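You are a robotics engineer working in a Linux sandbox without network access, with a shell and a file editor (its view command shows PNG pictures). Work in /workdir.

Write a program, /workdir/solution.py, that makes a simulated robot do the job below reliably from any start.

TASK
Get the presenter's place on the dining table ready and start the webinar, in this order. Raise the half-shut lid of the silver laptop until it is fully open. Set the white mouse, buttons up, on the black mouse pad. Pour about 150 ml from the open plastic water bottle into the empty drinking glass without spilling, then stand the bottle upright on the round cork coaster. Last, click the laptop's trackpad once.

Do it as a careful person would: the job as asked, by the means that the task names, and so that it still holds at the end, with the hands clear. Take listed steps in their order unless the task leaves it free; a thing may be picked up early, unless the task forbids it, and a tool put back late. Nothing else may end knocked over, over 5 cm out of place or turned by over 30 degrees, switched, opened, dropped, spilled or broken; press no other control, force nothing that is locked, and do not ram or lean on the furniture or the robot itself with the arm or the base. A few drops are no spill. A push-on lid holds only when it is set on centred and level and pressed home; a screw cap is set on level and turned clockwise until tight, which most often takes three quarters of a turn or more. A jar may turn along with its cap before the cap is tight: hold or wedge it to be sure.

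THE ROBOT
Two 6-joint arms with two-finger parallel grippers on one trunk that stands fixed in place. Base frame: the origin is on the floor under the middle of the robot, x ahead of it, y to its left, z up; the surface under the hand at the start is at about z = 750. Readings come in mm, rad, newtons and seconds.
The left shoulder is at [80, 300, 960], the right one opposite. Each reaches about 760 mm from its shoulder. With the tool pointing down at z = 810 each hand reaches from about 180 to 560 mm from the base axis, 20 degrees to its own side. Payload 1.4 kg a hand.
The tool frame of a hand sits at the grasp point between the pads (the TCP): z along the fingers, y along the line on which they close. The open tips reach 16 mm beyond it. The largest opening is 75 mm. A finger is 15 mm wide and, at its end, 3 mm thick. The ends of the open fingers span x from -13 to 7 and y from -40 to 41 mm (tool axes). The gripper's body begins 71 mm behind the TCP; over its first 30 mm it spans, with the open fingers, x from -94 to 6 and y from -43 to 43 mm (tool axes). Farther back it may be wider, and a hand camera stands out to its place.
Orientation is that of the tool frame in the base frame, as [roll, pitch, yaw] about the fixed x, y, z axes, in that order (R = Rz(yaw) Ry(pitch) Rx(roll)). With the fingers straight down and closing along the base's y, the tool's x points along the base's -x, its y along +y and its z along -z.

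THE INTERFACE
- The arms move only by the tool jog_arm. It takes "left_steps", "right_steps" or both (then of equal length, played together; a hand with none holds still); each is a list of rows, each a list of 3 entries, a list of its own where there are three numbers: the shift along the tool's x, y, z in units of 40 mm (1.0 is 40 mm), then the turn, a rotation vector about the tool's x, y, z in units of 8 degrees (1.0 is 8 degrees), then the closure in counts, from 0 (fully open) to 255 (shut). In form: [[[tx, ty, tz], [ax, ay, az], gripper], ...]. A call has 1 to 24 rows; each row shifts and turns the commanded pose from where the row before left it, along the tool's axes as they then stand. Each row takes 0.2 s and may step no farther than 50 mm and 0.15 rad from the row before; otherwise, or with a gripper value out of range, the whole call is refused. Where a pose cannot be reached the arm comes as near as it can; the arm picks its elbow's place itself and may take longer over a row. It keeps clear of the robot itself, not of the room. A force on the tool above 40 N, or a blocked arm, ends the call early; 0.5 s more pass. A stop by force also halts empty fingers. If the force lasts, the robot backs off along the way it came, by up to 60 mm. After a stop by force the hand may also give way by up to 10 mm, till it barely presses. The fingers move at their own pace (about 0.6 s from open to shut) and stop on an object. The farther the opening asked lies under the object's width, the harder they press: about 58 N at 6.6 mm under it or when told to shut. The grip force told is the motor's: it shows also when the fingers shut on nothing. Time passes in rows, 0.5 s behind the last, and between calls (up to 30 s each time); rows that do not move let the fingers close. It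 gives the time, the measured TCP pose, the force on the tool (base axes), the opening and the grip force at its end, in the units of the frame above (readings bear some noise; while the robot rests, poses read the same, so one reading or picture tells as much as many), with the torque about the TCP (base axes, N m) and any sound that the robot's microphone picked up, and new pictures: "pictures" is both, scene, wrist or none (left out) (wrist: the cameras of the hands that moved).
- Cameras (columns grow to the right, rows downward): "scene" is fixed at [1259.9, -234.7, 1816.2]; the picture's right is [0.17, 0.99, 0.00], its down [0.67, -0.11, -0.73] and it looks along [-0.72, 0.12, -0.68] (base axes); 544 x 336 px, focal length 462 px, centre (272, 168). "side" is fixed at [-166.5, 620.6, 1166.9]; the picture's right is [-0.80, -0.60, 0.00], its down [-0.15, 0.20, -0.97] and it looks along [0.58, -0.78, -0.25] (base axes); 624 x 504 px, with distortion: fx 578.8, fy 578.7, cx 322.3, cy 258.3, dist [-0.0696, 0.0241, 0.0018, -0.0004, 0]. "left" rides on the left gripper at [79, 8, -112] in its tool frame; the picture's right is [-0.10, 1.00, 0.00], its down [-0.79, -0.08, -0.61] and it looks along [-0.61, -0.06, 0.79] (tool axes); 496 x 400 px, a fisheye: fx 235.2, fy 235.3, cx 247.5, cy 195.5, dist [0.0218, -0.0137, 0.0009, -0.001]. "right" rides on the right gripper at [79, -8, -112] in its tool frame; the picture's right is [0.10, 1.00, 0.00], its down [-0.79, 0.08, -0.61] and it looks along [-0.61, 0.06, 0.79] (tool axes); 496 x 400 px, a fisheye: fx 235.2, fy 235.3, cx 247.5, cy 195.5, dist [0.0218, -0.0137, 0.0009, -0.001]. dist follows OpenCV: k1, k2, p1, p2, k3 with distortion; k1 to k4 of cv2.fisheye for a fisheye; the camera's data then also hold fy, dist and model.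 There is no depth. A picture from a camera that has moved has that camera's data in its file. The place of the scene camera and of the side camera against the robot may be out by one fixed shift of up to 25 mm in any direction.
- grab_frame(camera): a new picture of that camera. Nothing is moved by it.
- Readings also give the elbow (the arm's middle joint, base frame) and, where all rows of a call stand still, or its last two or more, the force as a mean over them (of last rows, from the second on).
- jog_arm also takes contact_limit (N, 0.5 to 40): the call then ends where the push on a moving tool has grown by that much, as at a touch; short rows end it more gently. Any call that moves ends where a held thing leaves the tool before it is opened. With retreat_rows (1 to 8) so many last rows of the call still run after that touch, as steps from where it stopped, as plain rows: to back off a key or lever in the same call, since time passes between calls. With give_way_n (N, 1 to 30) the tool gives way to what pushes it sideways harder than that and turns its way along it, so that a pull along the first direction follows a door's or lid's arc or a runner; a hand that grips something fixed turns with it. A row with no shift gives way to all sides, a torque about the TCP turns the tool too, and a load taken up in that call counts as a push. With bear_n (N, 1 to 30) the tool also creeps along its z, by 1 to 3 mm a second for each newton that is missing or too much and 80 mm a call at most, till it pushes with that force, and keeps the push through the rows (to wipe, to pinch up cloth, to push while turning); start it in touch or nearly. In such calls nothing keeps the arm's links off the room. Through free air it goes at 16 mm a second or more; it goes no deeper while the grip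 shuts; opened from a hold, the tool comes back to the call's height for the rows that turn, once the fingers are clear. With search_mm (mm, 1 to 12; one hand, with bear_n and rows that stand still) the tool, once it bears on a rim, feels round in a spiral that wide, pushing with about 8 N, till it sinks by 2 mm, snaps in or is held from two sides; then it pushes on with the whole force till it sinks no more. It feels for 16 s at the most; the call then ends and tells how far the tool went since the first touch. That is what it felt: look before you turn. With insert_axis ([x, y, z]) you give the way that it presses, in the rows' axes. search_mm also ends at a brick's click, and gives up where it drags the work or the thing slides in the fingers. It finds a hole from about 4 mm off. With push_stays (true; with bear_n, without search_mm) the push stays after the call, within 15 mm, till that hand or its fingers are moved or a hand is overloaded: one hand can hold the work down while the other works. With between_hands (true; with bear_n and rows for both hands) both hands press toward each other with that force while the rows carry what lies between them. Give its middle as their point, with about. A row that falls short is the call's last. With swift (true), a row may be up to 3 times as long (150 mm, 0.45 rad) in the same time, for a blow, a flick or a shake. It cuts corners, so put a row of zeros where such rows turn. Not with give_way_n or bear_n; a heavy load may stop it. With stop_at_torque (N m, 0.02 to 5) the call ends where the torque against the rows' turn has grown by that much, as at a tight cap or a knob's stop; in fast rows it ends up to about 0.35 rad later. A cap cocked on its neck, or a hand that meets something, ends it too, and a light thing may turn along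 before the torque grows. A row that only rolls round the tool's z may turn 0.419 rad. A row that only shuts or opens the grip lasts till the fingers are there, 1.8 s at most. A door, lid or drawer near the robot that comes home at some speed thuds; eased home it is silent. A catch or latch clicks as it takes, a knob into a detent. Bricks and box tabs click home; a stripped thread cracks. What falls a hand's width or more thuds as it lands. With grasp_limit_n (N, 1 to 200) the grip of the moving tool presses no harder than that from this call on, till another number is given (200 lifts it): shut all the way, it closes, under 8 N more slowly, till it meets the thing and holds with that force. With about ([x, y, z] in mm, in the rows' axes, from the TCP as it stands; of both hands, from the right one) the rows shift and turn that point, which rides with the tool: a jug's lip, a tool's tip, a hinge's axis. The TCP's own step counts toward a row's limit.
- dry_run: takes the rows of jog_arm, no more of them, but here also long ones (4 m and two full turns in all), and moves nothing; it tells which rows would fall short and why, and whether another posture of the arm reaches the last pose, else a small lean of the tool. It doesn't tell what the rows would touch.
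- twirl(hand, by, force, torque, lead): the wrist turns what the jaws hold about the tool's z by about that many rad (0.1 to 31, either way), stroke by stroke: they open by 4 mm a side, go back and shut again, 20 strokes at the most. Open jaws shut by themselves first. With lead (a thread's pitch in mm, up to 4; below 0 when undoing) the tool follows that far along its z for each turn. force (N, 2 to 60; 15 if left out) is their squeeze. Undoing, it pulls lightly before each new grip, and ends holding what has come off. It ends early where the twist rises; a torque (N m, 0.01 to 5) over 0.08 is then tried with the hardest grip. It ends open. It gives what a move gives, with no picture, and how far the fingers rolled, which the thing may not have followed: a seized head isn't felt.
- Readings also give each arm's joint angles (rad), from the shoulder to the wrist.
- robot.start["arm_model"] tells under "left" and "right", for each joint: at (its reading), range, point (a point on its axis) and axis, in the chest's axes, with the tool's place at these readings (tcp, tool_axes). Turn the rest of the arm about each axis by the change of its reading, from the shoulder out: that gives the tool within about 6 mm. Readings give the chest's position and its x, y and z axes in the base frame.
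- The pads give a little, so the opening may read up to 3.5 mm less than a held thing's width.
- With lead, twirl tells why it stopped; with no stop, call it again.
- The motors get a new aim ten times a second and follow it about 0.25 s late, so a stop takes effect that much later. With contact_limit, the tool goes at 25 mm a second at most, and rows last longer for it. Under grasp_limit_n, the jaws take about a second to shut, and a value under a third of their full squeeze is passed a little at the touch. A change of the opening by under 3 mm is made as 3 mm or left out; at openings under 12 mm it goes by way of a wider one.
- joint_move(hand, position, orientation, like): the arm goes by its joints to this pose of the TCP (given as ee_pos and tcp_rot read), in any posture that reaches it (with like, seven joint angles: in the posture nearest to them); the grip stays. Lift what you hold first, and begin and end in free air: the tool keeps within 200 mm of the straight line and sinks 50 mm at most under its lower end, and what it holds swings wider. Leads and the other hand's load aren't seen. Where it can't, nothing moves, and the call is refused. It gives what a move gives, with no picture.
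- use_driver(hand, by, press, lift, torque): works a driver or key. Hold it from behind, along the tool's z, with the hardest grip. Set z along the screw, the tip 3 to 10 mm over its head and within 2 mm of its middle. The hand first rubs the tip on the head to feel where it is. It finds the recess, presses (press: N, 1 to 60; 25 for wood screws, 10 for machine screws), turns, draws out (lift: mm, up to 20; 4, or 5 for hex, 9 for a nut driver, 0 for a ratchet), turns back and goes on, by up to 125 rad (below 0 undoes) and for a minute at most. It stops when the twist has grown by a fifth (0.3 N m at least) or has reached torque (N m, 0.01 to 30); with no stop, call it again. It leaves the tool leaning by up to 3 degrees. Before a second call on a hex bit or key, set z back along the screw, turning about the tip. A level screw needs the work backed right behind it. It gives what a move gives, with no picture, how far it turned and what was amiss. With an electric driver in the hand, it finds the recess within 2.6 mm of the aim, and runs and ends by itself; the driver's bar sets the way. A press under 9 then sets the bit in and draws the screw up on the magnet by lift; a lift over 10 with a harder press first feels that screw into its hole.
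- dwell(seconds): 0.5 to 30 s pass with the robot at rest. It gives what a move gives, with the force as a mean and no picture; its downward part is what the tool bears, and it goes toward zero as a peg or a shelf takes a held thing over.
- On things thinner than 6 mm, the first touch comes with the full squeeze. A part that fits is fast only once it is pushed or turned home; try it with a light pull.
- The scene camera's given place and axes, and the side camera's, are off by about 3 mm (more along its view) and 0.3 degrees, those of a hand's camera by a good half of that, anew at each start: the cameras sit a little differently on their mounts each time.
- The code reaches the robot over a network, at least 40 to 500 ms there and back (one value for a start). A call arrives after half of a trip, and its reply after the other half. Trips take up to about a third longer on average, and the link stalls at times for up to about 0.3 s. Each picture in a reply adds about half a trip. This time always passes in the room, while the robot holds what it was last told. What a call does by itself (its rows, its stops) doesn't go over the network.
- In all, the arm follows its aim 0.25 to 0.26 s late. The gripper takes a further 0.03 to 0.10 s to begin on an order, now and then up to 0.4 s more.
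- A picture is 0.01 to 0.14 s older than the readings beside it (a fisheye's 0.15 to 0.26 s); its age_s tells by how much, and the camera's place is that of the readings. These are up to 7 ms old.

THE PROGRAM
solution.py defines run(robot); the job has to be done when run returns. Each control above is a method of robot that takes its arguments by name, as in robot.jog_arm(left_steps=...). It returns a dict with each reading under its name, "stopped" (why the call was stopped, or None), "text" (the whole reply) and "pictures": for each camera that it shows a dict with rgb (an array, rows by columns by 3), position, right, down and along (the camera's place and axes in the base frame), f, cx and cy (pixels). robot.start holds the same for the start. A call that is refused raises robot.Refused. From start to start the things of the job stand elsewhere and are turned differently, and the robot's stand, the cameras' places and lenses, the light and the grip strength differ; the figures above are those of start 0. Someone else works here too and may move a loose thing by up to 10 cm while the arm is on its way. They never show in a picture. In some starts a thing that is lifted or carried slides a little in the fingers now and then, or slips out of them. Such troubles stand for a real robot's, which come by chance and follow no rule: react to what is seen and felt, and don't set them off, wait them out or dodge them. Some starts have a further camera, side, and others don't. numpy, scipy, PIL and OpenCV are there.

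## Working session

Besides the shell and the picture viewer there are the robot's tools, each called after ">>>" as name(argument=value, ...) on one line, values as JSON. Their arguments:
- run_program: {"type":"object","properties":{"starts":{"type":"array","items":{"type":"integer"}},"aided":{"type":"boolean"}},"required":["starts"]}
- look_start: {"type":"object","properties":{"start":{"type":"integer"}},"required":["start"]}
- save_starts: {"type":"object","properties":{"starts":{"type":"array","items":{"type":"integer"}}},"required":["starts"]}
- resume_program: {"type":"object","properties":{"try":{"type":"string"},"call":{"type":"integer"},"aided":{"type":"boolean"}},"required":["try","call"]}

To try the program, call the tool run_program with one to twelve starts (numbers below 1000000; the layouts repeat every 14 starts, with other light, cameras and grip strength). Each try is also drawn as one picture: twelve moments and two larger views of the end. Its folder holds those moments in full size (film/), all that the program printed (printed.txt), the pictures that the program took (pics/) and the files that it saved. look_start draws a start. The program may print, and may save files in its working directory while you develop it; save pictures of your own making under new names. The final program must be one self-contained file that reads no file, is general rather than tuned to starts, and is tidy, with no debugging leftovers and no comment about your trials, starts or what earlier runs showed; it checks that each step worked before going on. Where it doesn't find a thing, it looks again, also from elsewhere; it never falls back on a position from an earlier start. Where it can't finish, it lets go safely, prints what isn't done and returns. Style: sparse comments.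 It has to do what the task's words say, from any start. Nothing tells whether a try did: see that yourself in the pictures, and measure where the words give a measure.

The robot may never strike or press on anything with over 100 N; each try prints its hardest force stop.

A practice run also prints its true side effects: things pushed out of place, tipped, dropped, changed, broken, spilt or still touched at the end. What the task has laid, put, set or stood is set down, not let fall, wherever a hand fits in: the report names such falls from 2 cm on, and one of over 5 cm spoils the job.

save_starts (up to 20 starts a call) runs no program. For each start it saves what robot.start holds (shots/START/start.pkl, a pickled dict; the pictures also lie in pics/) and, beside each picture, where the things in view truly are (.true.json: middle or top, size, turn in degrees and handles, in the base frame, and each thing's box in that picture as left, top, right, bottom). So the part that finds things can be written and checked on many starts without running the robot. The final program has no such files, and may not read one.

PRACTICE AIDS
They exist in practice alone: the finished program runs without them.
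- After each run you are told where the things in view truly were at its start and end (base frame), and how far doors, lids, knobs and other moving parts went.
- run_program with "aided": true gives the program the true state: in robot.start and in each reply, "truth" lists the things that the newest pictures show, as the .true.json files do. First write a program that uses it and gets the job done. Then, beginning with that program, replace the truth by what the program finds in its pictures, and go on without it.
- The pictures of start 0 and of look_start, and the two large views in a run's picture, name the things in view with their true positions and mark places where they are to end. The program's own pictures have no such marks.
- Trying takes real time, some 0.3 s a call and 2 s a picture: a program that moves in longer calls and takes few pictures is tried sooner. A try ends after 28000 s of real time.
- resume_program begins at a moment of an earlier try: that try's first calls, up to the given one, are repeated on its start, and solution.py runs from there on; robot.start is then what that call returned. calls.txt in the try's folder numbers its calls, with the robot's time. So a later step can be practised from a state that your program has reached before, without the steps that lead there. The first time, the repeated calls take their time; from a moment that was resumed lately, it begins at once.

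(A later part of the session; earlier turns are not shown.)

View /workdir/view/a.png

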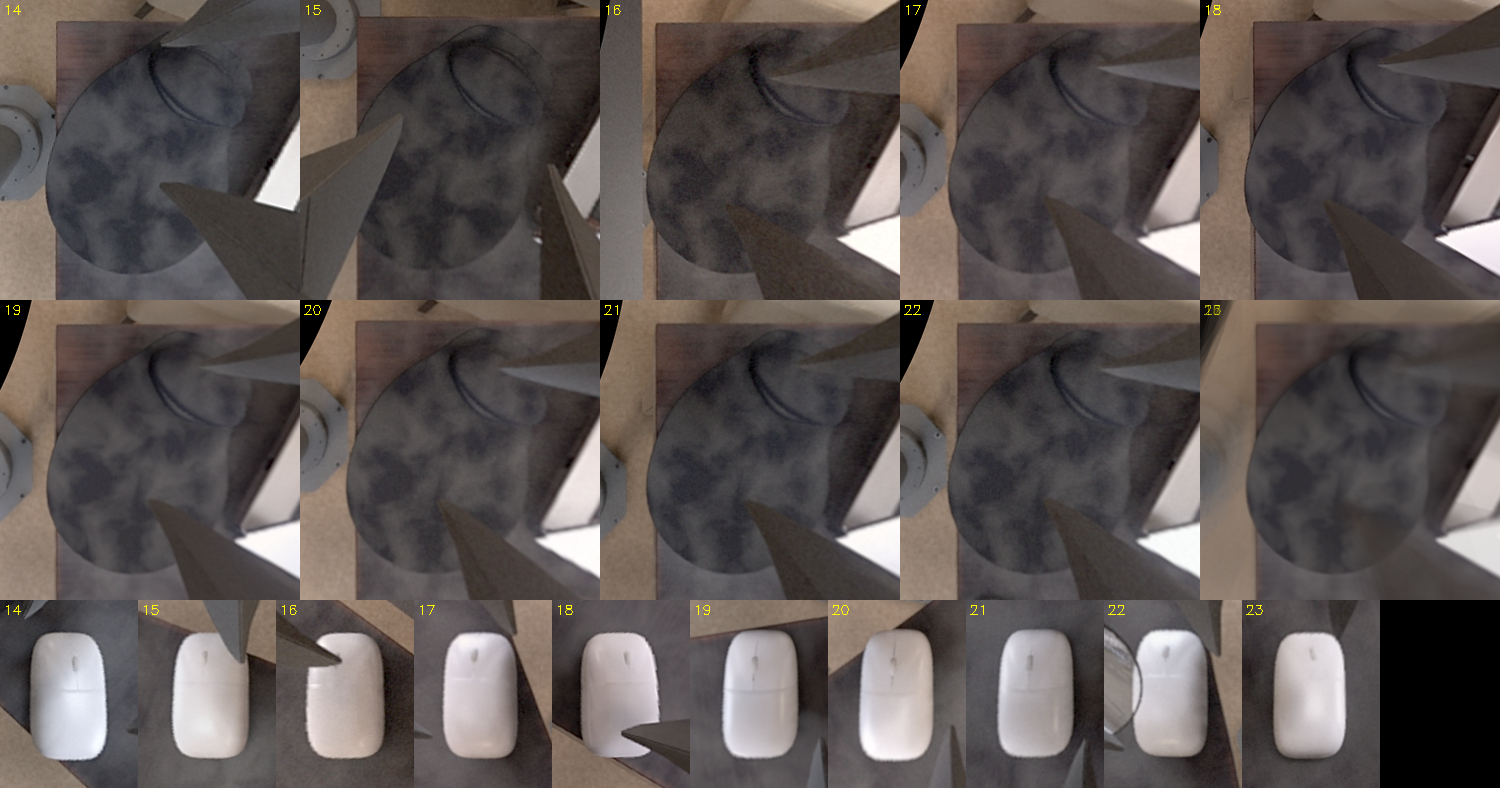

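```bash
cd /workdir; cat src/ORDER; wc -l src/*.py dev/*.py exp/*.py; cat src/head.py src/kin.py src/cam.py
```

```text
head kin cam calib shapes rig world plan see job
  176 src/calib.py
   87 src/cam.py
    7 src/head.py
  109 src/kin.py
   60 src/plan.py
  144 src/rig.py
   64 src/shapes.py
  146 src/world.py
    6 dev/a1.py
    8 dev/a10.py
    8 dev/a11.py
   13 dev/a12.py
   17 dev/a13.py
   29 dev/a14.py
   13 dev/a15.py
   13 dev/a2.py
   10 dev/a3.py
   12 dev/a4.py
   22 dev/a5.py
    9 dev/a6.py
    5 dev/a7.py
    9 dev/a8.py
   11 dev/a9.py
   20 dev/am.py
   87 dev/ba0.py
   27 dev/fit0.py
   18 dev/grip.py
    4 dev/lay.py
   60 dev/lib.py
   24 dev/logwrap.py
   11 dev/m1.py
   10 dev/m2.py
   19 dev/mask.py
    2 dev/mkcache.py
   18 dev/mont.py
    7 dev/ov.py
   52 dev/replay.py
   37 dev/see0.py
   11 dev/show.py
   15 dev/summ.py
   22 dev/t_cal.py
    6 dev/t_kin.py
   15 dev/t_plan.py
   10 dev/t_van.py
    5 dev/v1.py
   43 exp/_t.py
   29 exp/common.py
   25 exp/e1.py
   44 exp/e2.py
   13 exp/e3.py
   28 exp/e4.py
   35 exp/e5.py
   41 exp/e6.py
   14 exp/e7.py
 1730 total
"""Readies the presenter's place: opens the laptop, moves the mouse, pours water, clicks the trackpad."""
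import itertools

import cv2
import numpy as np
from scipy import ndimage, optimize, sparse
from scipy.spatial.transform import Rotation
TABLE = 750.0
SIDE = {"left": -1.0, "right": 1.0}
R_ZERO = np.array([[0.0, 0, 1], [0, 1, 0], [-1, 0, 0]])
WRIST_TO_TCP = np.array([44.0, 0.0, 166.3])
UPPER, FORE, FORE_UP, WRIST = 264.0, 245.0, 60.0, 74.0
Q_LO = np.array([-2.5, -1.535, 0.035, -1.535, -1.535, -2.059])
Q_HI = np.array([2.5, 2.059, 3.054, 1.535, 1.535, 2.059])
UP = np.array([0.0, 0.0, 1.0])


def unit(v):
    v = np.asarray(v, float)
    return v / np.maximum(np.linalg.norm(v, axis=-1, keepdims=True), 1e-9)


def rot(axis, angle):
    a = np.asarray(angle, float)
    i, j = (axis + 1) % 3, (axis + 2) % 3
    m = np.zeros(a.shape + (3, 3))
    m[..., axis, axis] = 1
    m[..., i, i] = m[..., j, j] = np.cos(a)
    m[..., j, i] = np.sin(a)
    m[..., i, j] = -np.sin(a)
    return m


def expm(v):
    return Rotation.from_rotvec(v).as_matrix()


def logm(m):
    return Rotation.from_matrix(m).as_rotvec()


def arm_base(hand):
    return np.array([60.0, -300.0 * SIDE[hand], 960.0])


def from_reading(hand, j):
    s = SIDE[hand]
    return np.array([s * j[0], j[1], j[3], j[4], -s * (j[5] - np.pi / 2), s * j[6]])


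def to_reading(hand, q):
    s = SIDE[hand]
    return [s * q[0], q[1], 0.0, q[2], q[3], np.pi / 2 - s * q[4], s * q[5]]


def chain(hand, q):
    """Shoulder, elbow, wrist pitch joint, wrist centre, TCP and the tool's axes."""
    q = np.asarray(q, float)
    yaw = rot(2, q[..., 0])
    r2 = yaw @ rot(1, q[..., 1])
    r3 = r2 @ rot(1, q[..., 2] - np.pi / 2)
    r4 = r3 @ rot(1, q[..., 3])
    R = r4 @ rot(2, q[..., 4]) @ rot(0, q[..., 5]) @ R_ZERO
    shoulder = arm_base(hand) + 20 * yaw[..., 0]
    elbow = shoulder + UPPER * r2[..., 2]
    pitch = elbow + FORE * r3[..., 0] + FORE_UP * r3[..., 2]
    wrist = pitch + WRIST * r4[..., 0]
    return shoulder, elbow, pitch, wrist, wrist + R @ WRIST_TO_TCP, R


def fk(hand, q):
    return chain(hand, q)[4:]


def ik(hand, p, R):
    """Joint angles, and the least distance to a joint limit (below 0: out of reach)."""
    w = p - R @ WRIST_TO_TCP - arm_base(hand)
    a = np.arctan2(w[..., 1], w[..., 0])
    m = rot(2, -a) @ R @ R_ZERO.T
    b = np.arcsin(np.clip(m[..., 1, 0], -1, 1))
    th = np.arctan2(-m[..., 2, 0], m[..., 0, 0])
    c = np.arctan2(-m[..., 1, 2], m[..., 1, 1])
    x = np.hypot(w[..., 0], w[..., 1]) - 20 - WRIST * np.cos(th)
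    z = w[..., 2] + WRIST * np.sin(th)
    fore, d = np.hypot(FORE, FORE_UP), np.maximum(np.hypot(x, z), 1e-6)
    inner = np.arccos(np.clip((UPPER ** 2 + fore ** 2 - d ** 2) / (2 * UPPER * fore), -1, 1))
    lift = np.arccos(np.clip((UPPER ** 2 + d ** 2 - fore ** 2) / (2 * UPPER * d), -1, 1))
    q2 = np.arctan2(x, z) - lift
    q3 = np.pi - inner + np.arctan2(FORE_UP, FORE)
    q = np.stack([a, q2, q3, th - q2 - q3 + np.pi / 2, b, c], -1)
    margin = np.minimum(q - Q_LO, Q_HI - q).min(-1)
    return q, np.minimum(margin, (UPPER + fore - 4 - d) / 60)


def tool_axes(yaw, pitch, roll=0.0):
    """Fingers heading along yaw, pitch below the level, then rolled about themselves."""
    return rot(2, yaw) @ rot(1, pitch) @ rot(0, roll) @ R_ZERO


def joint_axes(hand, q):
    shoulder, elbow, pitch, wrist, _, R = chain(hand, q)
    level = rot(2, q[0])[:, 1]
    return (np.array([UP, level, level, level, np.cross(unit(wrist - pitch), level), R[:, 2]]),
            np.array([arm_base(hand), shoulder, elbow, pitch, wrist, wrist]))


def gravity_torque(hand, q, load):
    shoulder, elbow, pitch, wrist, tcp, R = chain(hand, q)
    axes, points = joint_axes(hand, q)
    masses = [((shoulder + elbow) / 2, 1.47, 1), ((elbow + pitch) / 2, 0.98, 2), ((pitch + wrist) / 2, 0.46, 3),
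              (wrist + 10 * R[:, 2], 0.35, 4), (wrist + R @ [8, 0, 70], 0.6, 5), (tcp, load, 5)]
    torque = np.zeros(6)
    for place, kg, last in masses:
        arm = place - points[:last + 1]
        torque[:last + 1] += (axes[:last + 1, 1] * arm[:, 0] - axes[:last + 1, 0] * arm[:, 1]) * kg * 9.81e-3
    return torque
GRIPPER_OUTLINE = {
    "left": [(184, 160), (198, 180), (198, 288), (247, 288), (247, 264), (309, 258), (299, 150), (313, 148),
             (388, 220), (406, 258), (366, 332), (325, 372), (325, 400), (188, 400), (188, 370), (140, 325), (98, 264)],
    "right": [(180, 150), (196, 150), (186, 260), (248, 266), (248, 292), (293, 292), (295, 180), (306, 162), (318, 166),
              (398, 267), (352, 335), (308, 372), (308, 400), (173, 400), (173, 372), (125, 332), (86, 266), (104, 222)]}


class View:
    """A picture with its camera; R holds the picture's right, down and along as columns."""

    def __init__(self, pic, hand=None, q=None, load=0.0, gap=75.0):
        self.rgb = np.asarray(pic["rgb"])
        self.h, self.w = self.rgb.shape[:2]
        self.pos = np.array(pic["position"], float)
        u, _, vt = np.linalg.svd(np.array([pic["right"], pic["down"], pic["along"]], float).T)
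        self.R = u @ vt
        self.f = np.array([pic["f"], pic.get("fy", pic["f"])], float)
        self.c = np.array([pic["cx"], pic["cy"]], float)
        self.fisheye = pic.get("model") == "fisheye"
        self.k = np.zeros(5)
        if pic.get("dist") is not None:
            self.k[:len(pic["dist"])] = pic["dist"]
        if not self.k.any():
            self.c -= 0.5
        self.hand, self.q, self.load = hand, q, load
        self.told = self.pos, self.R
        self.slack = np.zeros(6)
        self.grey = self.rgb.astype(np.float32).mean(-1)
        self.free = np.ones((self.h, self.w), np.uint8)
        if hand:
            self.free[:] = 0
            cv2.circle(self.free, (int(self.c[0]), int(self.c[1])), int(1.095 * self.f[0]), 1, -1)
            outline = np.array(GRIPPER_OUTLINE[hand])
            cv2.fillPoly(self.free, [cv2.convexHull(outline) if gap < 72 else outline], 0)

    def _bend(self, t):
        k, s = self.k, t * t
        return t * (1 + s * (k[0] + s * (k[1] + s * (k[2] + s * k[3]))))

    def _distort(self, xy):
        k, x, y = self.k, xy[..., 0], xy[..., 1]
        s = np.minimum(x * x + y * y, 2.0)
        g = 1 + s * (k[0] + s * (k[1] + s * k[4]))
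        return np.stack([x * g + 2 * k[2] * x * y + k[3] * (s + 2 * x * x),
                         y * g + k[2] * (s + 2 * y * y) + 2 * k[3] * x * y], -1)

    def pixels(self, d):
        if self.fisheye:
            r = np.maximum(np.hypot(d[..., 0], d[..., 1]), 1e-9)
            t = np.minimum(np.arctan2(r, d[..., 2]), 1.6)
            return d[..., :2] * (self._bend(t) / r)[..., None] * self.f + self.c
        return self._distort(d[..., :2] / np.maximum(d[..., 2:], 1e-3)) * self.f + self.c

    def project(self, p):
        return self.pixels((np.asarray(p, float) - self.pos) @ self.R)

    def bearings(self, uv):
        xy = (np.asarray(uv, float) - self.c) / self.f
        if self.fisheye:
            r = np.maximum(np.linalg.norm(xy, axis=-1), 1e-9)
            t = r.copy()
            for _ in range(6):
                t = t + r - self._bend(t)
            return np.concatenate([xy * (np.sin(t) / r)[..., None], np.cos(t)[..., None]], -1)
        g = xy.copy()
        for _ in range(6):
            g = g + xy - self._distort(g)
        return unit(np.concatenate([g, np.ones_like(g[..., :1])], -1))

    def rays(self, uv):
        return self.bearings(uv) @ self.R.T

    def on_level(self, uv, z):
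        d = self.rays(uv)
        return self.pos + d * ((z - self.pos[2]) / np.minimum(d[..., 2], -1e-6))[..., None]

    def sample(self, image, p, nearest=False):
        """The image's values at the world points p; 0 outside of it."""
        uv = self.project(p).astype(np.float32)
        return lookup(image, uv, nearest)


def lookup(image, uv, nearest=False):
    flat = uv.reshape(-1, 2).astype(np.float32)
    grid = np.concatenate([flat, np.zeros((-len(flat) % 256, 2), np.float32)]).reshape(-1, 256, 2)
    out = cv2.remap(image, grid, None, cv2.INTER_NEAREST if nearest else cv2.INTER_LINEAR)
    return out.reshape((-1,) + image.shape[2:])[:len(flat)].reshape(uv.shape[:-1] + image.shape[2:])
```

```bash
cd /workdir; cat src/calib.py src/shapes.py
```

```text
CELL, PATCH = 2.0, 18
GRID = np.stack(np.meshgrid(np.arange(100, 940, CELL), np.arange(-620, 520, CELL), TABLE, indexing="ij"), -1)[:, :, 0]
JOINT_SLACK = np.radians([0.15, 0.08, 0.1, 0.2, 0.25, 0.3])


class ArmError:
    """How far an arm lies from its readings: joint offsets, joint give, shift at home, camera shift and turn."""

    USUAL = np.r_[np.zeros(6), np.radians([0, 0.08, 0.1, 0.7, 0.5, 0.5]), np.zeros(9)]
    SPREAD = np.r_[np.radians([1.2, 1.2, 1.8, 3, 2, 4, 0.01, 0.05, 0.08, 0.4, 0.5, 0.5]), 2, 2, 2, 1.3, 1.3, 1.3, np.radians([0.25] * 3)]

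    def __init__(self, hand, home, x):
        self.hand, self.home, self.x = hand, home, x

    def bend(self, q, load):
        return self.x[:6] + self.x[6:12] * gravity_torque(self.hand, q, load)

    def shift(self):
        return self.x[12:15] + fk(self.hand, self.home)[0] - fk(self.hand, self.home + self.x[:6])[0]

    def pose(self, q, load, slack=0.0):
        p, R = fk(self.hand, q + self.bend(q, load) + slack)
        return p + self.shift(), R

    def place(self, view):
        """Puts a hand camera where the model has it; gives the change of its pose by the model and by its joints."""
        p0, R0 = fk(self.hand, view.q)
        p, R = view.tool = self.pose(view.q, view.load, view.slack)
        view.pos = p + R @ (R0.T @ (view.told[0] - p0) + self.x[15:18])
        view.R = R @ expm(self.x[18:]) @ R0.T @ view.told[1]
        axes, points = joint_axes(self.hand, view.q)
        by_joint = np.vstack([np.cross(axes, view.pos - points).T, axes.T])
        by_model = np.hstack([by_joint, by_joint * gravity_torque(self.hand, view.q, view.load), np.zeros((6, 9))])
        axes, points = joint_axes(self.hand, self.home)
        by_model[:3, :6] -= np.cross(axes, fk(self.hand, self.home)[0] - points).T
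        by_model[:3, 12:15], by_model[:3, 15:18], by_model[3:, 18:] = np.eye(3), R, R
        return by_model, by_joint


def table_texture(view):
    """The table's grain seen from above, where it shows, and how coarsely (mm a pixel)."""
    d = GRID - view.pos
    coarse = (d ** 2).sum(-1) / np.abs(d[..., 2]) / view.f[0]
    uv = view.project(GRID)
    grey = lookup(cv2.GaussianBlur(view.grey, (0, 0), 0.7), uv)
    seen = (lookup(view.free, uv, True) > 0) & (coarse < 5)
    if seen.sum() < 500:
        return grey * 0, grey * 0, coarse
    dark = (view.grey < 1.9 * np.percentile(grey[seen], 35) + 5) & (view.free > 0)
    ok = (seen & (lookup(cv2.erode(dark.astype(np.uint8), np.ones((5, 5), np.uint8)), uv, True) > 0)).astype(np.float32)
    log = np.log(grey + 8) * ok
    fine, broad = (cv2.GaussianBlur(log, (0, 0), s) / (cv2.GaussianBlur(ok, (0, 0), s) + 1e-3) for s in (1, 7))
    band = (fine - broad) * ok
    return np.clip(band / (1.5 * np.median(np.abs(band[seen])) + 1e-3), -2, 2).astype(np.float32), ok, coarse


def patch_shift(reference, image, i, j, reach):
    i0, j0 = max(i - PATCH - reach, 0), max(j - PATCH - reach, 0)
    score = cv2.matchTemplate(image[i0:i + PATCH + reach + 1, j0:j + PATCH + reach + 1],
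                              reference[i - PATCH:i + PATCH + 1, j - PATCH:j + PATCH + 1], cv2.TM_CCOEFF_NORMED)
    _, best, _, (b, a) = cv2.minMaxLoc(score)
    if best < 0.55 or a in (0, score.shape[0] - 1) or b in (0, score.shape[1] - 1):
        return None
    di, dj = (0.5 * (s[0] - s[2]) / min(s[0] - 2 * s[1] + s[2], -1e-6) for s in (score[a - 1:a + 2, b], score[a, b - 1:b + 2]))
    return CELL * np.array([i0 + a + PATCH + di - i, j0 + b + PATCH + dj - j, 0])


class Calibration:
    """Finds the cameras' true places, and so the arms' errors, from the grain of the table top."""

    def __init__(self, homes):
        self.x = np.tile(ArmError.USUAL, 2)
        self.info = np.diag(np.tile(ArmError.SPREAD, 2) ** -2.0)
        self.arm = {hand: ArmError(hand, homes[hand], self.x[21 * k:21 * k + 21]) for k, hand in enumerate(SIDE)}
        self.grain = self.known = None

    def place(self, view):
        if view.hand:
            return self.arm[view.hand].place(view)
        view.pos, view.R = view.told[0] + view.slack[:3], expm(view.slack[3:]) @ view.told[1]
        return None, np.eye(6)

    def survey(self, views):
        """Makes the views agree on a map of the grain; that map is the frame of all places from then on."""
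        for view in views:
            self.place(view)
        usual = self.x.copy()
        for reach, scales in ((26, (30, 20, 10, 6, 4, 3)), (12, (8, 4, 2)), (5, (3, 2, 2)), (3, (2, 2))):
            self._adjust(views, self._match(views, reach, None), scales, usual, True)
        good = [table_texture(view) for view in views if view.matched >= 8]
        if not good:
            return False
        weight = np.array([ok / np.maximum(coarse, 1.5) for _, ok, coarse in good], np.float32)
        self.grain = (np.array([t[0] for t in good]) * weight).sum(0) / (weight.sum(0) + 0.1)
        self.known = (weight.sum(0) > 0.3).astype(np.float32)
        drift = np.zeros((3, 2, 21))
        drift[0, :, 12] = drift[1, :, 13] = 10
        drift[2, :, 0], drift[2, :, 12] = 0.01, (-3, 3)
        drift = drift.reshape(3, 42)
        self.info = np.linalg.inv(np.linalg.inv(self.info) + drift.T @ drift)
        self.info = self._adjust(views, self._match(views, 3, self.grain), (2, 2), usual, False)
        return True

    def register(self, view):
        self.place(view)
        before = self.x.copy()
        for reach, scales in ((7, (8, 4, 2)), (3, (2, 2))):
            info = self._adjust([view], self._match([view], reach, self.grain), scales, before, False)
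        if view.matched >= 8:
            self.info = info
        else:
            self.x[:], view.slack = before, np.zeros(6)
            self.place(view)

    def _match(self, views, reach, grain):
        textures = [table_texture(view) for view in views]
        box = (2 * PATCH + 1,) * 2
        cover = np.array([cv2.blur(ok if grain is None else ok * self.known, box) for _, ok, _ in textures])
        step = 22 if grain is None else 15
        found = []
        for n, (i, j) in enumerate(itertools.product(*(range(PATCH, size - PATCH, step) for size in GRID.shape[:2]))):
            seeing = np.nonzero(cover[:, i, j] > 0.7)[0]
            if len(seeing) < (2 if grain is None else 1):
                continue
            first = min(seeing, key=lambda k: max(textures[k][2][i, j], 1.5) / cover[k, i, j] ** 3)
            for k in seeing:
                shift = patch_shift(textures[first][0] if grain is None else grain, textures[k][0], i, j, reach)
                if shift is not None:
                    bearing = (GRID[i, j] + shift - views[k].pos) @ views[k].R
                    found.append(np.r_[n, k, 0.4 + 0.25 * textures[k][2][i, j], GRID[i, j, :2], bearing])
        return np.array(found).reshape(-1, 8)

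    def _adjust(self, views, found, scales, prior, loose):
        """Robust least squares on where matched patches land; loose patches have no known place."""
        _, spot = np.unique(found[:, 0], return_inverse=True)
        k, noise, bearing = found[:, 1].astype(int), found[:, 2], found[:, 5:]
        n, m = 42 + 6 * len(views), len(k)
        w = noise ** -2.0
        for scale in scales:
            chain_rule, info, pull = np.zeros((len(views), 6, n)), np.zeros((n, n)), np.zeros(n)
            info[:42, :42], pull[:42] = self.info, self.info @ (self.x - prior)
            for a, view in enumerate(views):
                s = slice(42 + 6 * a, 48 + 6 * a)
                by_model, chain_rule[a, :, s] = self.place(view)
                if view.hand:
                    first = 21 * list(SIDE).index(view.hand)
                    chain_rule[a, :, first:first + 21] = by_model
                stiff = (JOINT_SLACK if view.hand else np.array([15, 15, 15, 0.004, 0.004, 0.004])) ** -2.0
                info[s, s], pull[s] = np.diag(stiff), stiff * view.slack
                view.matched = 0
            if not m:
                break
            origin = np.array([v.pos for v in views])[k]
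            d = np.einsum("nij,nj->ni", np.array([v.R for v in views])[k], bearing)
            ray = d * ((TABLE - origin[:, 2]) / d[:, 2])[:, None]
            hit = (origin + ray)[:, :2]
            for _ in range(3):
                middle = np.stack([np.bincount(spot, w * c) / np.bincount(spot, w) for c in hit.T], -1)
                miss = hit - (middle[spot] if loose else found[:, 3:5])
                size = np.linalg.norm(miss, axis=1) / noise
                w = noise ** -2.0 / (1 + (size / scale) ** 2) ** 2
            slide = np.eye(3)[:2] - d[:, :2, None] * UP / d[:, 2, None, None]
            J = (np.concatenate([slide, np.cross(ray[:, None], slide)], -1) @ chain_rule[k]).reshape(2 * m, n)
            weight = np.repeat(w, 2)
            if loose:
                group = sparse.csr_matrix((weight, ((2 * spot[:, None] + [0, 1]).ravel(), np.arange(2 * m))))
                J = J - (group @ J / np.repeat(np.bincount(spot, w), 2)[:, None])[(2 * spot[:, None] + [0, 1]).ravel()]
            info += 0.4 * (J.T * weight) @ J
            step = -np.linalg.solve(info, pull + 0.4 * J.T @ (weight * miss.ravel()))
            self.x += step[:42]
            shared = np.bincount(spot, size < 2)[spot] > 1 if loose else True
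            for a, view in enumerate(views):
                view.slack = view.slack + step[42 + 6 * a:48 + 6 * a]
                view.matched = int(((k == a) & (size < 2) & shared).sum())
                self.place(view)
        return np.linalg.inv(np.linalg.inv(info)[:42, :42])
BOTTLE_Z = np.array([0, 4, 12, 135, 150, 162, 174, 184, 190, 213.0])
BOTTLE_R = np.array([24, 29, 32, 32, 30, 26, 20, 15, 14, 14.0])
BOTTLE_TOP, LIP_R = 213.0, 11.0
GLASS_TOP, GLASS_R, GLASS_FOOT_R = 110.0, 35.5, 28.0
COASTER_R, COASTER_TOP = 50.0, 6.0
MOUSE_SIZE = np.array([102.0, 58.0, 27.0])
LAPTOP_WIDTH, LAPTOP_DEPTH, LAPTOP_TOP, HINGE_Z = 352.0, 243.0, 16.0, 13.0
LID_OPEN = np.radians(105)
CAMERA_AT = np.array([79.0, 0.0, -112.0])


class Laptop:
    """Placed by the middle of its hinge; along runs with the hinge, front points to the user."""

    def __init__(self, x, y, yaw, angle):
        self.state = np.array([x, y, yaw, angle])
        self.hinge, self.angle = np.array([x, y, TABLE + HINGE_Z]), angle
        self.along, self.front = rot(2, yaw).T[:2]

    def lid_axes(self, angle=None):
        """Columns: with the hinge, up the lid, out of its back."""
        return rot(2, self.state[2]) @ rot(0, self.angle if angle is None else angle)


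def cylinder(centre, radius, top, bottom=0.0):
    def distance(p):
        a = np.hypot(p[..., 0] - centre[0], p[..., 1] - centre[1]) - radius
        b = np.maximum(p[..., 2] - top, bottom - p[..., 2])
        return np.hypot(np.maximum(a, 0), np.maximum(b, 0)) + np.minimum(np.maximum(a, b), 0)
    return distance


def box(centre, axes, half):
    def distance(p):
        d = np.abs((p - centre) @ axes) - half
        return np.linalg.norm(np.maximum(d, 0), axis=-1) + np.minimum(d.max(-1), 0)
    return distance


def balls(centres, radii):
    def distance(p):
        square = (p ** 2).sum(-1)[..., None] - 2 * p @ centres.T + (centres ** 2).sum(-1)
        return (np.sqrt(np.maximum(square, 0)) - radii).min(-1)
    return distance


def hand_balls(hand, gap):
    """Spheres (x, y, z, radius) that cover a gripper and its camera, in tool axes."""
    finger = [(3, 2, 12, 4), (-2, 3, -2, 8), (-4, 5, -20, 11), (-22, 4, -24, 9), (-6, 10, -40, 13), (-32, 7, -42, 12),
              (-7, 14, -58, 13), (-33, 12, -60, 14), (-60, 10, -62, 13), (-84, 8, -66, 13)]
    parts = [(x, s * (gap / 2 + y), z, r) for x, y, z, r in finger for s in (-1, 1)]
    parts += [(x, y, -80, 17) for x in (-9, -44, -79) for y in (-32, 0, 32)]
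    parts += [(-44, 0, z, 33) for z in (-112, -142, -172)]
    parts += [(x, -8 * SIDE[hand], -125, 9) for x in (0, 22, 44)] + [(82, -8 * SIDE[hand], -119, 24)]
    return np.array(parts, float)


def bottle_balls(grip):
    """Spheres that cover the bottle; grip is its foot and axis in tool axes."""
    foot, axis = grip
    side = unit(np.cross(axis, [0, 1, 0]))
    ring = [foot + 10 * axis + 22 * (np.cos(a) * side + np.sin(a) * np.cross(axis, side)) for a in np.arange(8) * np.pi / 4]
    stack = [(32, 32), (58, 33), (84, 33), (110, 33), (136, 32), (160, 26), (180, 18), (194, 17), (204, 14)]
    return np.array([np.r_[p, 10] for p in ring] + [np.r_[foot + h * axis, r] for h, r in stack])
```

```bash
cd /workdir; cat src/rig.py src/world.py
```

```text
STILL = [0.0, 0.0, 0.0]
SERVO_STIFFNESS = np.array([80.0, 80, 80, 10, 10, 10])


class Trouble(Exception):
    """A step that could not be done."""


class Rig:
    """Moves the arms in true coordinates, making up for their errors."""

    def __init__(self, robot):
        self.robot, self.read = robot, robot.start
        self.cal = Calibration({hand: self.motors(hand) for hand in SIDE})
        self.aim = {hand: self.told(hand) for hand in SIDE}
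        self.grip = dict.fromkeys(SIDE, 0)
        self.load = dict.fromkeys(SIDE, 0.0)
        self.adrift = set(SIDE)

    def told(self, hand):
        return np.array(self.read[hand + "_ee_pos"]), Rotation.from_euler("xyz", self.read[hand + "_tcp_rot"]).as_matrix()

    def motors(self, hand):
        return from_reading(hand, self.read[hand + "_joint angles"])

    def pose(self, hand):
        p0, R0 = fk(hand, self.motors(hand))
        p, R = self.cal.arm[hand].pose(self.motors(hand), self.load[hand])
        return p + self.told(hand)[0] - p0, R

    def joints(self, hand):
        return ik(hand, *self.pose(hand))[0]

    def gap(self, hand):
        return self.read[hand + "_finger_gap"]

    def wrap(self, name, pic):
        if name in SIDE:
            return View(pic, name, self.motors(name), self.load[name], self.gap(name))
        return View(pic)

    def snap(self, name):
        view = self.wrap(name, self.robot.grab_frame(camera=name)["pictures"][name])
        self.cal.place(view)
        return view

    def look(self, name):
        view = self.snap(name)
        self.cal.register(view)
        return view

    def jog(self, hand, poses, rest=0, **options):
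        """Sends the motors' poses as rows; gives why the call stopped, or None."""
        rows = []
        p0, R0 = self.aim[hand]
        for p, R in poses:
            rows.append([(R0.T @ (p - p0) / 40).tolist(), (logm(R0.T @ R) / np.radians(8)).tolist(), self.grip[hand]])
            p0, R0 = p, R
        rows += [[STILL, STILL, self.grip[hand]]] * rest
        self.read = self.robot.jog_arm(**{hand + "_steps": rows}, **options)
        self.aim[hand] = p0, R0
        if self.read["stopped"]:
            self.aim[hand] = self.told(hand)
            self.adrift.add(hand)
        return self.read["stopped"]

    def anchor(self, hand):
        """After a stop the robot's own aim is unknown; a joint move on the spot sets it anew."""
        if hand in self.adrift:
            p, R = self.aim[hand]
            try:
                self.read = self.robot.joint_move(hand=hand, position=p.tolist(), like=to_reading(hand, self.motors(hand)),
                                                  orientation=Rotation.from_matrix(R).as_euler("xyz").tolist())
                self.adrift.discard(hand)
            except self.robot.Refused:
                pass

    def command(self, hand, q):
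        arm = self.cal.arm[hand]
        p, R = fk(hand, q)
        q = ik(hand, p - arm.shift(), R)[0]
        return np.clip(q - arm.bend(q, self.load[hand]) - self.load[hand] * droop(hand, q), Q_LO, Q_HI)

    def lag(self, hand):
        return ik(hand, *self.told(hand))[0] - ik(hand, *self.aim[hand])[0]

    def weigh(self, hand):
        """The load in kg, by how far the soft joints hang below their aim."""
        by_kg = droop(hand, self.motors(hand))
        return by_kg @ self.lag(hand) / (by_kg @ by_kg)

    def glide(self, hand, path, speed=170.0, turn=0.55, ease=False, keep_trim=False, rest=1, **options):
        """Follows a path of true joint angles at so many mm and rad a second."""
        path = densify(path)
        P, R = fk(hand, path)
        took = np.maximum(np.linalg.norm(np.diff(P, axis=0), axis=1) / speed, np.abs(np.diff(path, axis=0)).max(1) / (1.3 * turn))
        took = np.maximum(took, np.linalg.norm(logm(np.swapaxes(R[:-1], 1, 2) @ R[1:]), axis=1) / turn)
        clock = np.r_[0, np.cumsum(took + 1e-9)]
        trim = ik(hand, *self.aim[hand])[0] - self.command(hand, path[0])
        rows = max(int(np.ceil(clock[-1] / 0.2 * (1.5 if ease else 1))), 2 if ease else 1, int(np.abs(trim).max() / 0.02) + 1)
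        calls = int(np.ceil(rows / (24 - rest)))
        for k in range(calls):
            s = np.linspace(0, 1, int(np.ceil(rows / calls)) + 1)[1:]
            s = (k + (s * s * (3 - 2 * s) if ease else s)) / calls
            Q = np.stack([np.interp(s * clock[-1], clock, c) for c in path.T], -1)
            Q = [self.command(hand, q) + trim * (1 if keep_trim else 1 - t) for q, t in zip(Q, s)]
            if self.jog(hand, zip(*fk(hand, np.clip(Q, Q_LO, Q_HI))), rest if k == calls - 1 else 0, **options):
                break
        return self.read["stopped"]

    def settle(self, hand, p, R, tolerance=1.2, tries=4):
        """Nudges the aim till the tool truly is at the pose; friction holds the joints back."""
        goal = ik(hand, p, R)[0]
        for _ in range(tries):
            here, axes = self.pose(hand)
            if np.linalg.norm(here - p) + 60 * np.linalg.norm(logm(axes.T @ R)) < tolerance + 0.5:
                break
            q = ik(hand, *self.aim[hand])[0] + 0.85 * np.clip(goal - self.joints(hand), -0.03, 0.03)
            if self.jog(hand, [fk(hand, np.clip(q, Q_LO, Q_HI))], 1):
                break
        return np.linalg.norm(self.pose(hand)[0] - p)

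    def fingers(self, hand, opening, **options):
        self.grip[hand] = int(np.clip(255 * (1 - opening / 75), 0, 255))
        self.jog(hand, [], 3, **options)
        return self.gap(hand)


def droop(hand, q):
    return (gravity_torque(hand, q, 1.0) - gravity_torque(hand, q, 0.0)) / SERVO_STIFFNESS


def densify(path, step=0.03):
    path = np.asarray(path, float)
    parts = [np.linspace(a, b, int(np.abs(b - a).max() / step) + 2)[1:] for a, b in zip(path[:-1], path[1:])]
    return np.concatenate([path[:1]] + parts)


def straight(hand, start, end, step=10.0):
    """Joint angles along a straight move between two poses, and their least distance to a limit."""
    turn = logm(start[1].T @ end[1])
    s = np.linspace(0, 1, int(max(np.linalg.norm(end[0] - start[0]), 150 * np.linalg.norm(turn)) / step) + 2)[:, None]
    q, margin = ik(hand, start[0] + s * (end[0] - start[0]), start[1] @ expm(s * turn))
    return q, margin.min()
class World:
    """What is known to stand where, and the moves that keep clear of it."""

    def __init__(self, rig):
        self.rig = rig
        self.rng = np.random.default_rng(0)
        self.laptop = self.mouse = self.pad = self.bottle = self.glass = self.coaster = None
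        self.clutter = []
        self.held = {hand: np.zeros((0, 4)) for hand in SIDE}

    def things(self):
        found = {"plate": box([26, 0, 822], np.eye(3), [128, 434, 26]), "pole": cylinder([-20, 0], 50, 1600)}
        for hand in SIDE:
            found["base " + hand] = cylinder(arm_base(hand), 52, 995)
        for k, (centre, radius, top) in enumerate(self.clutter):
            found[k] = cylinder(centre, radius, top)
        if self.laptop:
            lap, half = self.laptop, np.array([LAPTOP_WIDTH, LAPTOP_DEPTH, LAPTOP_TOP]) / 2
            found["laptop"] = box(lap.hinge + (half[1] - 4) * lap.front + (half[2] - HINGE_Z) * UP, lap.lid_axes(0), half)
            found["lid"] = box(lap.hinge + lap.lid_axes() @ [0, half[1] - 2, 5], lap.lid_axes(), [half[0], half[1], 4])
        if self.mouse is not None:
            found["mouse"] = box(self.mouse[:3] + MOUSE_SIZE[2] / 2 * UP, rot(2, self.mouse[3]), MOUSE_SIZE / 2)
        if self.pad is not None:
            found["pad"] = cylinder(self.pad, 135, TABLE + 24)
        if self.bottle is not None:
            body, neck = cylinder(self.bottle, 32, self.bottle[2] + 168), cylinder(self.bottle, 17, self.bottle[2] + BOTTLE_TOP)
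            found["bottle"] = lambda p: np.minimum(body(p), neck(p))
        if self.glass is not None:
            found["glass"] = cylinder(self.glass, GLASS_R, TABLE + GLASS_TOP)
        found["table"] = lambda p: p[..., 2] - TABLE
        return found

    def spheres(self, hand, Q, gap=None, held=None):
        shoulder, elbow, pitch, wrist, tcp, R = chain(hand, Q)
        tool = np.vstack([hand_balls(hand, self.rig.gap(hand) if gap is None else gap), self.held[hand] if held is None else held])
        top = np.cross(unit(wrist - pitch), rot(2, Q[:, 0])[..., 1])
        arm = [shoulder + s * (elbow - shoulder) for s in (0.45, 0.72, 1)] + [elbow + s * (pitch - elbow) for s in (0.25, 0.5, 0.75, 1)]
        arm = np.stack(arm + [wrist + 42 * top], 1)
        return (np.concatenate([arm, tcp[:, None] + tool[:, :3] @ np.swapaxes(R, 1, 2)], 1),
                np.r_[45, 45, 52, 48, 45, 45, 46, 40, tool[:, 3]])

    def other_arm(self, hand, Q=None):
        other = other_hand(hand)
        centres, radii = self.spheres(other, self.rig.joints(other)[None] if Q is None else Q)
        return balls(centres.reshape(-1, 3), np.tile(radii, len(centres)) + 12)

    def clearance(self, hand, Q, skip=(), gap=None, held=None, extra=(), slack=None):
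        """Least distance of the arm from all things, for each row of joint angles; slack credits named things."""
        Q = np.atleast_2d(Q)
        centres, radii = self.spheres(hand, Q, gap, held)
        things = dict(self.things(), other=self.other_arm(hand), **{f"extra {k}": e for k, e in enumerate(extra)})
        least = np.full(len(Q), 200.0)
        for name, distance in things.items():
            if name not in skip:
                first = 4 if name == "base " + hand else 0
                least = np.minimum(least, (distance(centres[:, first:]) - radii[first:]).min(1) + (slack or {}).get(name, 0))
        own = np.linalg.norm(centres[:, 8:, None] - centres[:, None, :3], axis=-1) - radii[8:, None] - radii[:3]
        return np.minimum(least, own.min((1, 2)))

    def is_clear(self, hand, path, margin, **options):
        """The margin may be less near ends that are themselves close to something."""
        path = densify(path, 0.035)
        room = self.clearance(hand, path, **options)
        way = np.r_[0, np.cumsum(np.linalg.norm(np.diff(fk(hand, path)[0], axis=0), axis=1))]
        return (room >= np.minimum(margin, np.minimum(room[0] + 0.2 * way, room[-1] + 0.2 * (way[-1] - way)) - 2.5)).all()

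    def route(self, hand, goal, **options):
        start = self.rig.joints(hand)
        lifted = []
        for q in (start, goal):
            p, R = fk(hand, q)
            ups = [ik(hand, p + h * unit(UP + back * -R[:, 2]), R) for h in (60, 130, 200) for back in (0, 1.5)]
            lifted.append([[]] + [[u] for u, m in ups if m > 0.03])
        paths = sorted(([start] + a + b + [goal] for a, b in itertools.product(*lifted)), key=path_length)
        for margin in (30, 15):
            for path in paths:
                if self.is_clear(hand, path, margin, **options):
                    return path
            a, b = ([u for u in ups if self.is_clear(hand, [q] + u + [q], margin, **options)] for q, ups in zip((start, goal), lifted))
            vias = np.clip(start + self.rng.random((400, 1)) * (goal - start) + self.rng.normal(0, 0.4, (400, 6)), Q_LO + 0.1, Q_HI - 0.1)
            vias = vias[(self.clearance(hand, vias, **options) > margin + 10) & (ik(hand, *fk(hand, vias))[1] > 0.05)]
            for via in sorted(vias, key=lambda v: path_length([start, v, goal]))[:25]:
                first = next((u for u in a if self.is_clear(hand, [start] + u + [via], margin, **options)), None)
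                last = first is not None and next(([u] for u in b if self.is_clear(hand, [via] + u + [goal], margin, **options)), None)
                if last:
                    return [start] + first + [via] + last[0] + [goal]
        return None

    def travel(self, hand, goal, speed=170.0, **options):
        self.rig.anchor(hand)
        path = self.route(hand, goal, **options)
        if path is None:
            raise Trouble(f"no clear way for the {hand} hand")
        if self.rig.glide(hand, path, speed):
            raise Trouble(f"the {hand} hand was stopped: {self.rig.read['stopped']}")

    def vantages(self, hand, points, distance, elevation, azimuth=None, seen=(), extra=()):
        """Joint angles from which the hand's camera has the points in plain view, best first."""
        n, rng, middle = 6000, self.rng, points.mean(0)
        toward = arm_base(hand) - middle
        wanted, spread = (np.arctan2(toward[1], toward[0]), 1.2) if azimuth is None else azimuth
        noise = rng.normal(0, 1, (3, n))
        ray = (rot(2, wanted + spread * noise[0]) @ rot(1, -elevation - 0.12 * noise[1]))[..., 0]
        eye = middle + ray * (distance * np.exp(0.15 * noise[2]))[:, None]
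        model = self.rig.wrap(hand, self.rig.robot.start["pictures"][hand])
        mount = Rotation.from_euler("xyz", self.rig.robot.start[hand + "_tcp_rot"]).as_matrix().T @ model.R
        pixel = np.stack([rng.uniform(110, 385, n), rng.uniform(60, 170, n)], -1)
        sight = model.bearings(pixel) @ mount.T
        R = frame(-ray, rng.normal(0, 1, (n, 3)) - UP) @ np.swapaxes(frame(sight, np.array([1.0, 0, 0])), 1, 2)
        Q, margin = ik(hand, eye - R @ CAMERA_AT, R)
        uv = model.pixels((points - eye[:, None]) @ R @ mount)
        inside = cv2.erode(model.free, np.ones((21, 21), np.uint8), borderValue=0)
        cost = (noise ** 2).sum(0) + 2 * (np.linalg.norm(pixel - model.c, axis=1) / 130) ** 2 + 0.3 * Q[:, 5] ** 2
        keep = np.nonzero((margin > 0.1) & (lookup(inside, uv, True) > 0).all(1))[0]
        keep = keep[np.argsort(cost[keep])][:300]
        if not len(keep):
            return []
        keep = keep[self.clearance(hand, Q[keep], extra=extra) > 28]
        line = points[:, None] + np.linspace(0.04, 0.9, 16)[:, None] * (eye[keep][:, None, None] - points[:, None])
        blockers = [d for name, d in self.things().items() if name not in ("table", "pad") + tuple(seen)]
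        for distance_to in blockers + [self.other_arm(hand)]:
            cost[keep] += 40 * (distance_to(line).min(2) < 4).mean(1)
        return list(Q[keep[np.argsort(cost[keep])]])

    def visit(self, hand, choices, **options):
        self.rig.anchor(hand)
        for q in choices[:6]:
            path = self.route(hand, q, **options)
            if path is not None:
                if self.rig.glide(hand, path):
                    raise Trouble(f"the {hand} hand was stopped: {self.rig.read['stopped']}")
                return True
        return False


def other_hand(hand):
    return "left" if hand == "right" else "right"


def path_length(path):
    return np.linalg.norm(np.diff(path, axis=0) * [2, 2, 1.5, 1, 0.8, 0.4], axis=1).sum()


def frame(first, second):
    side = unit(np.cross(first, second))
    return np.stack([first, np.cross(side, first), side], -1)
```

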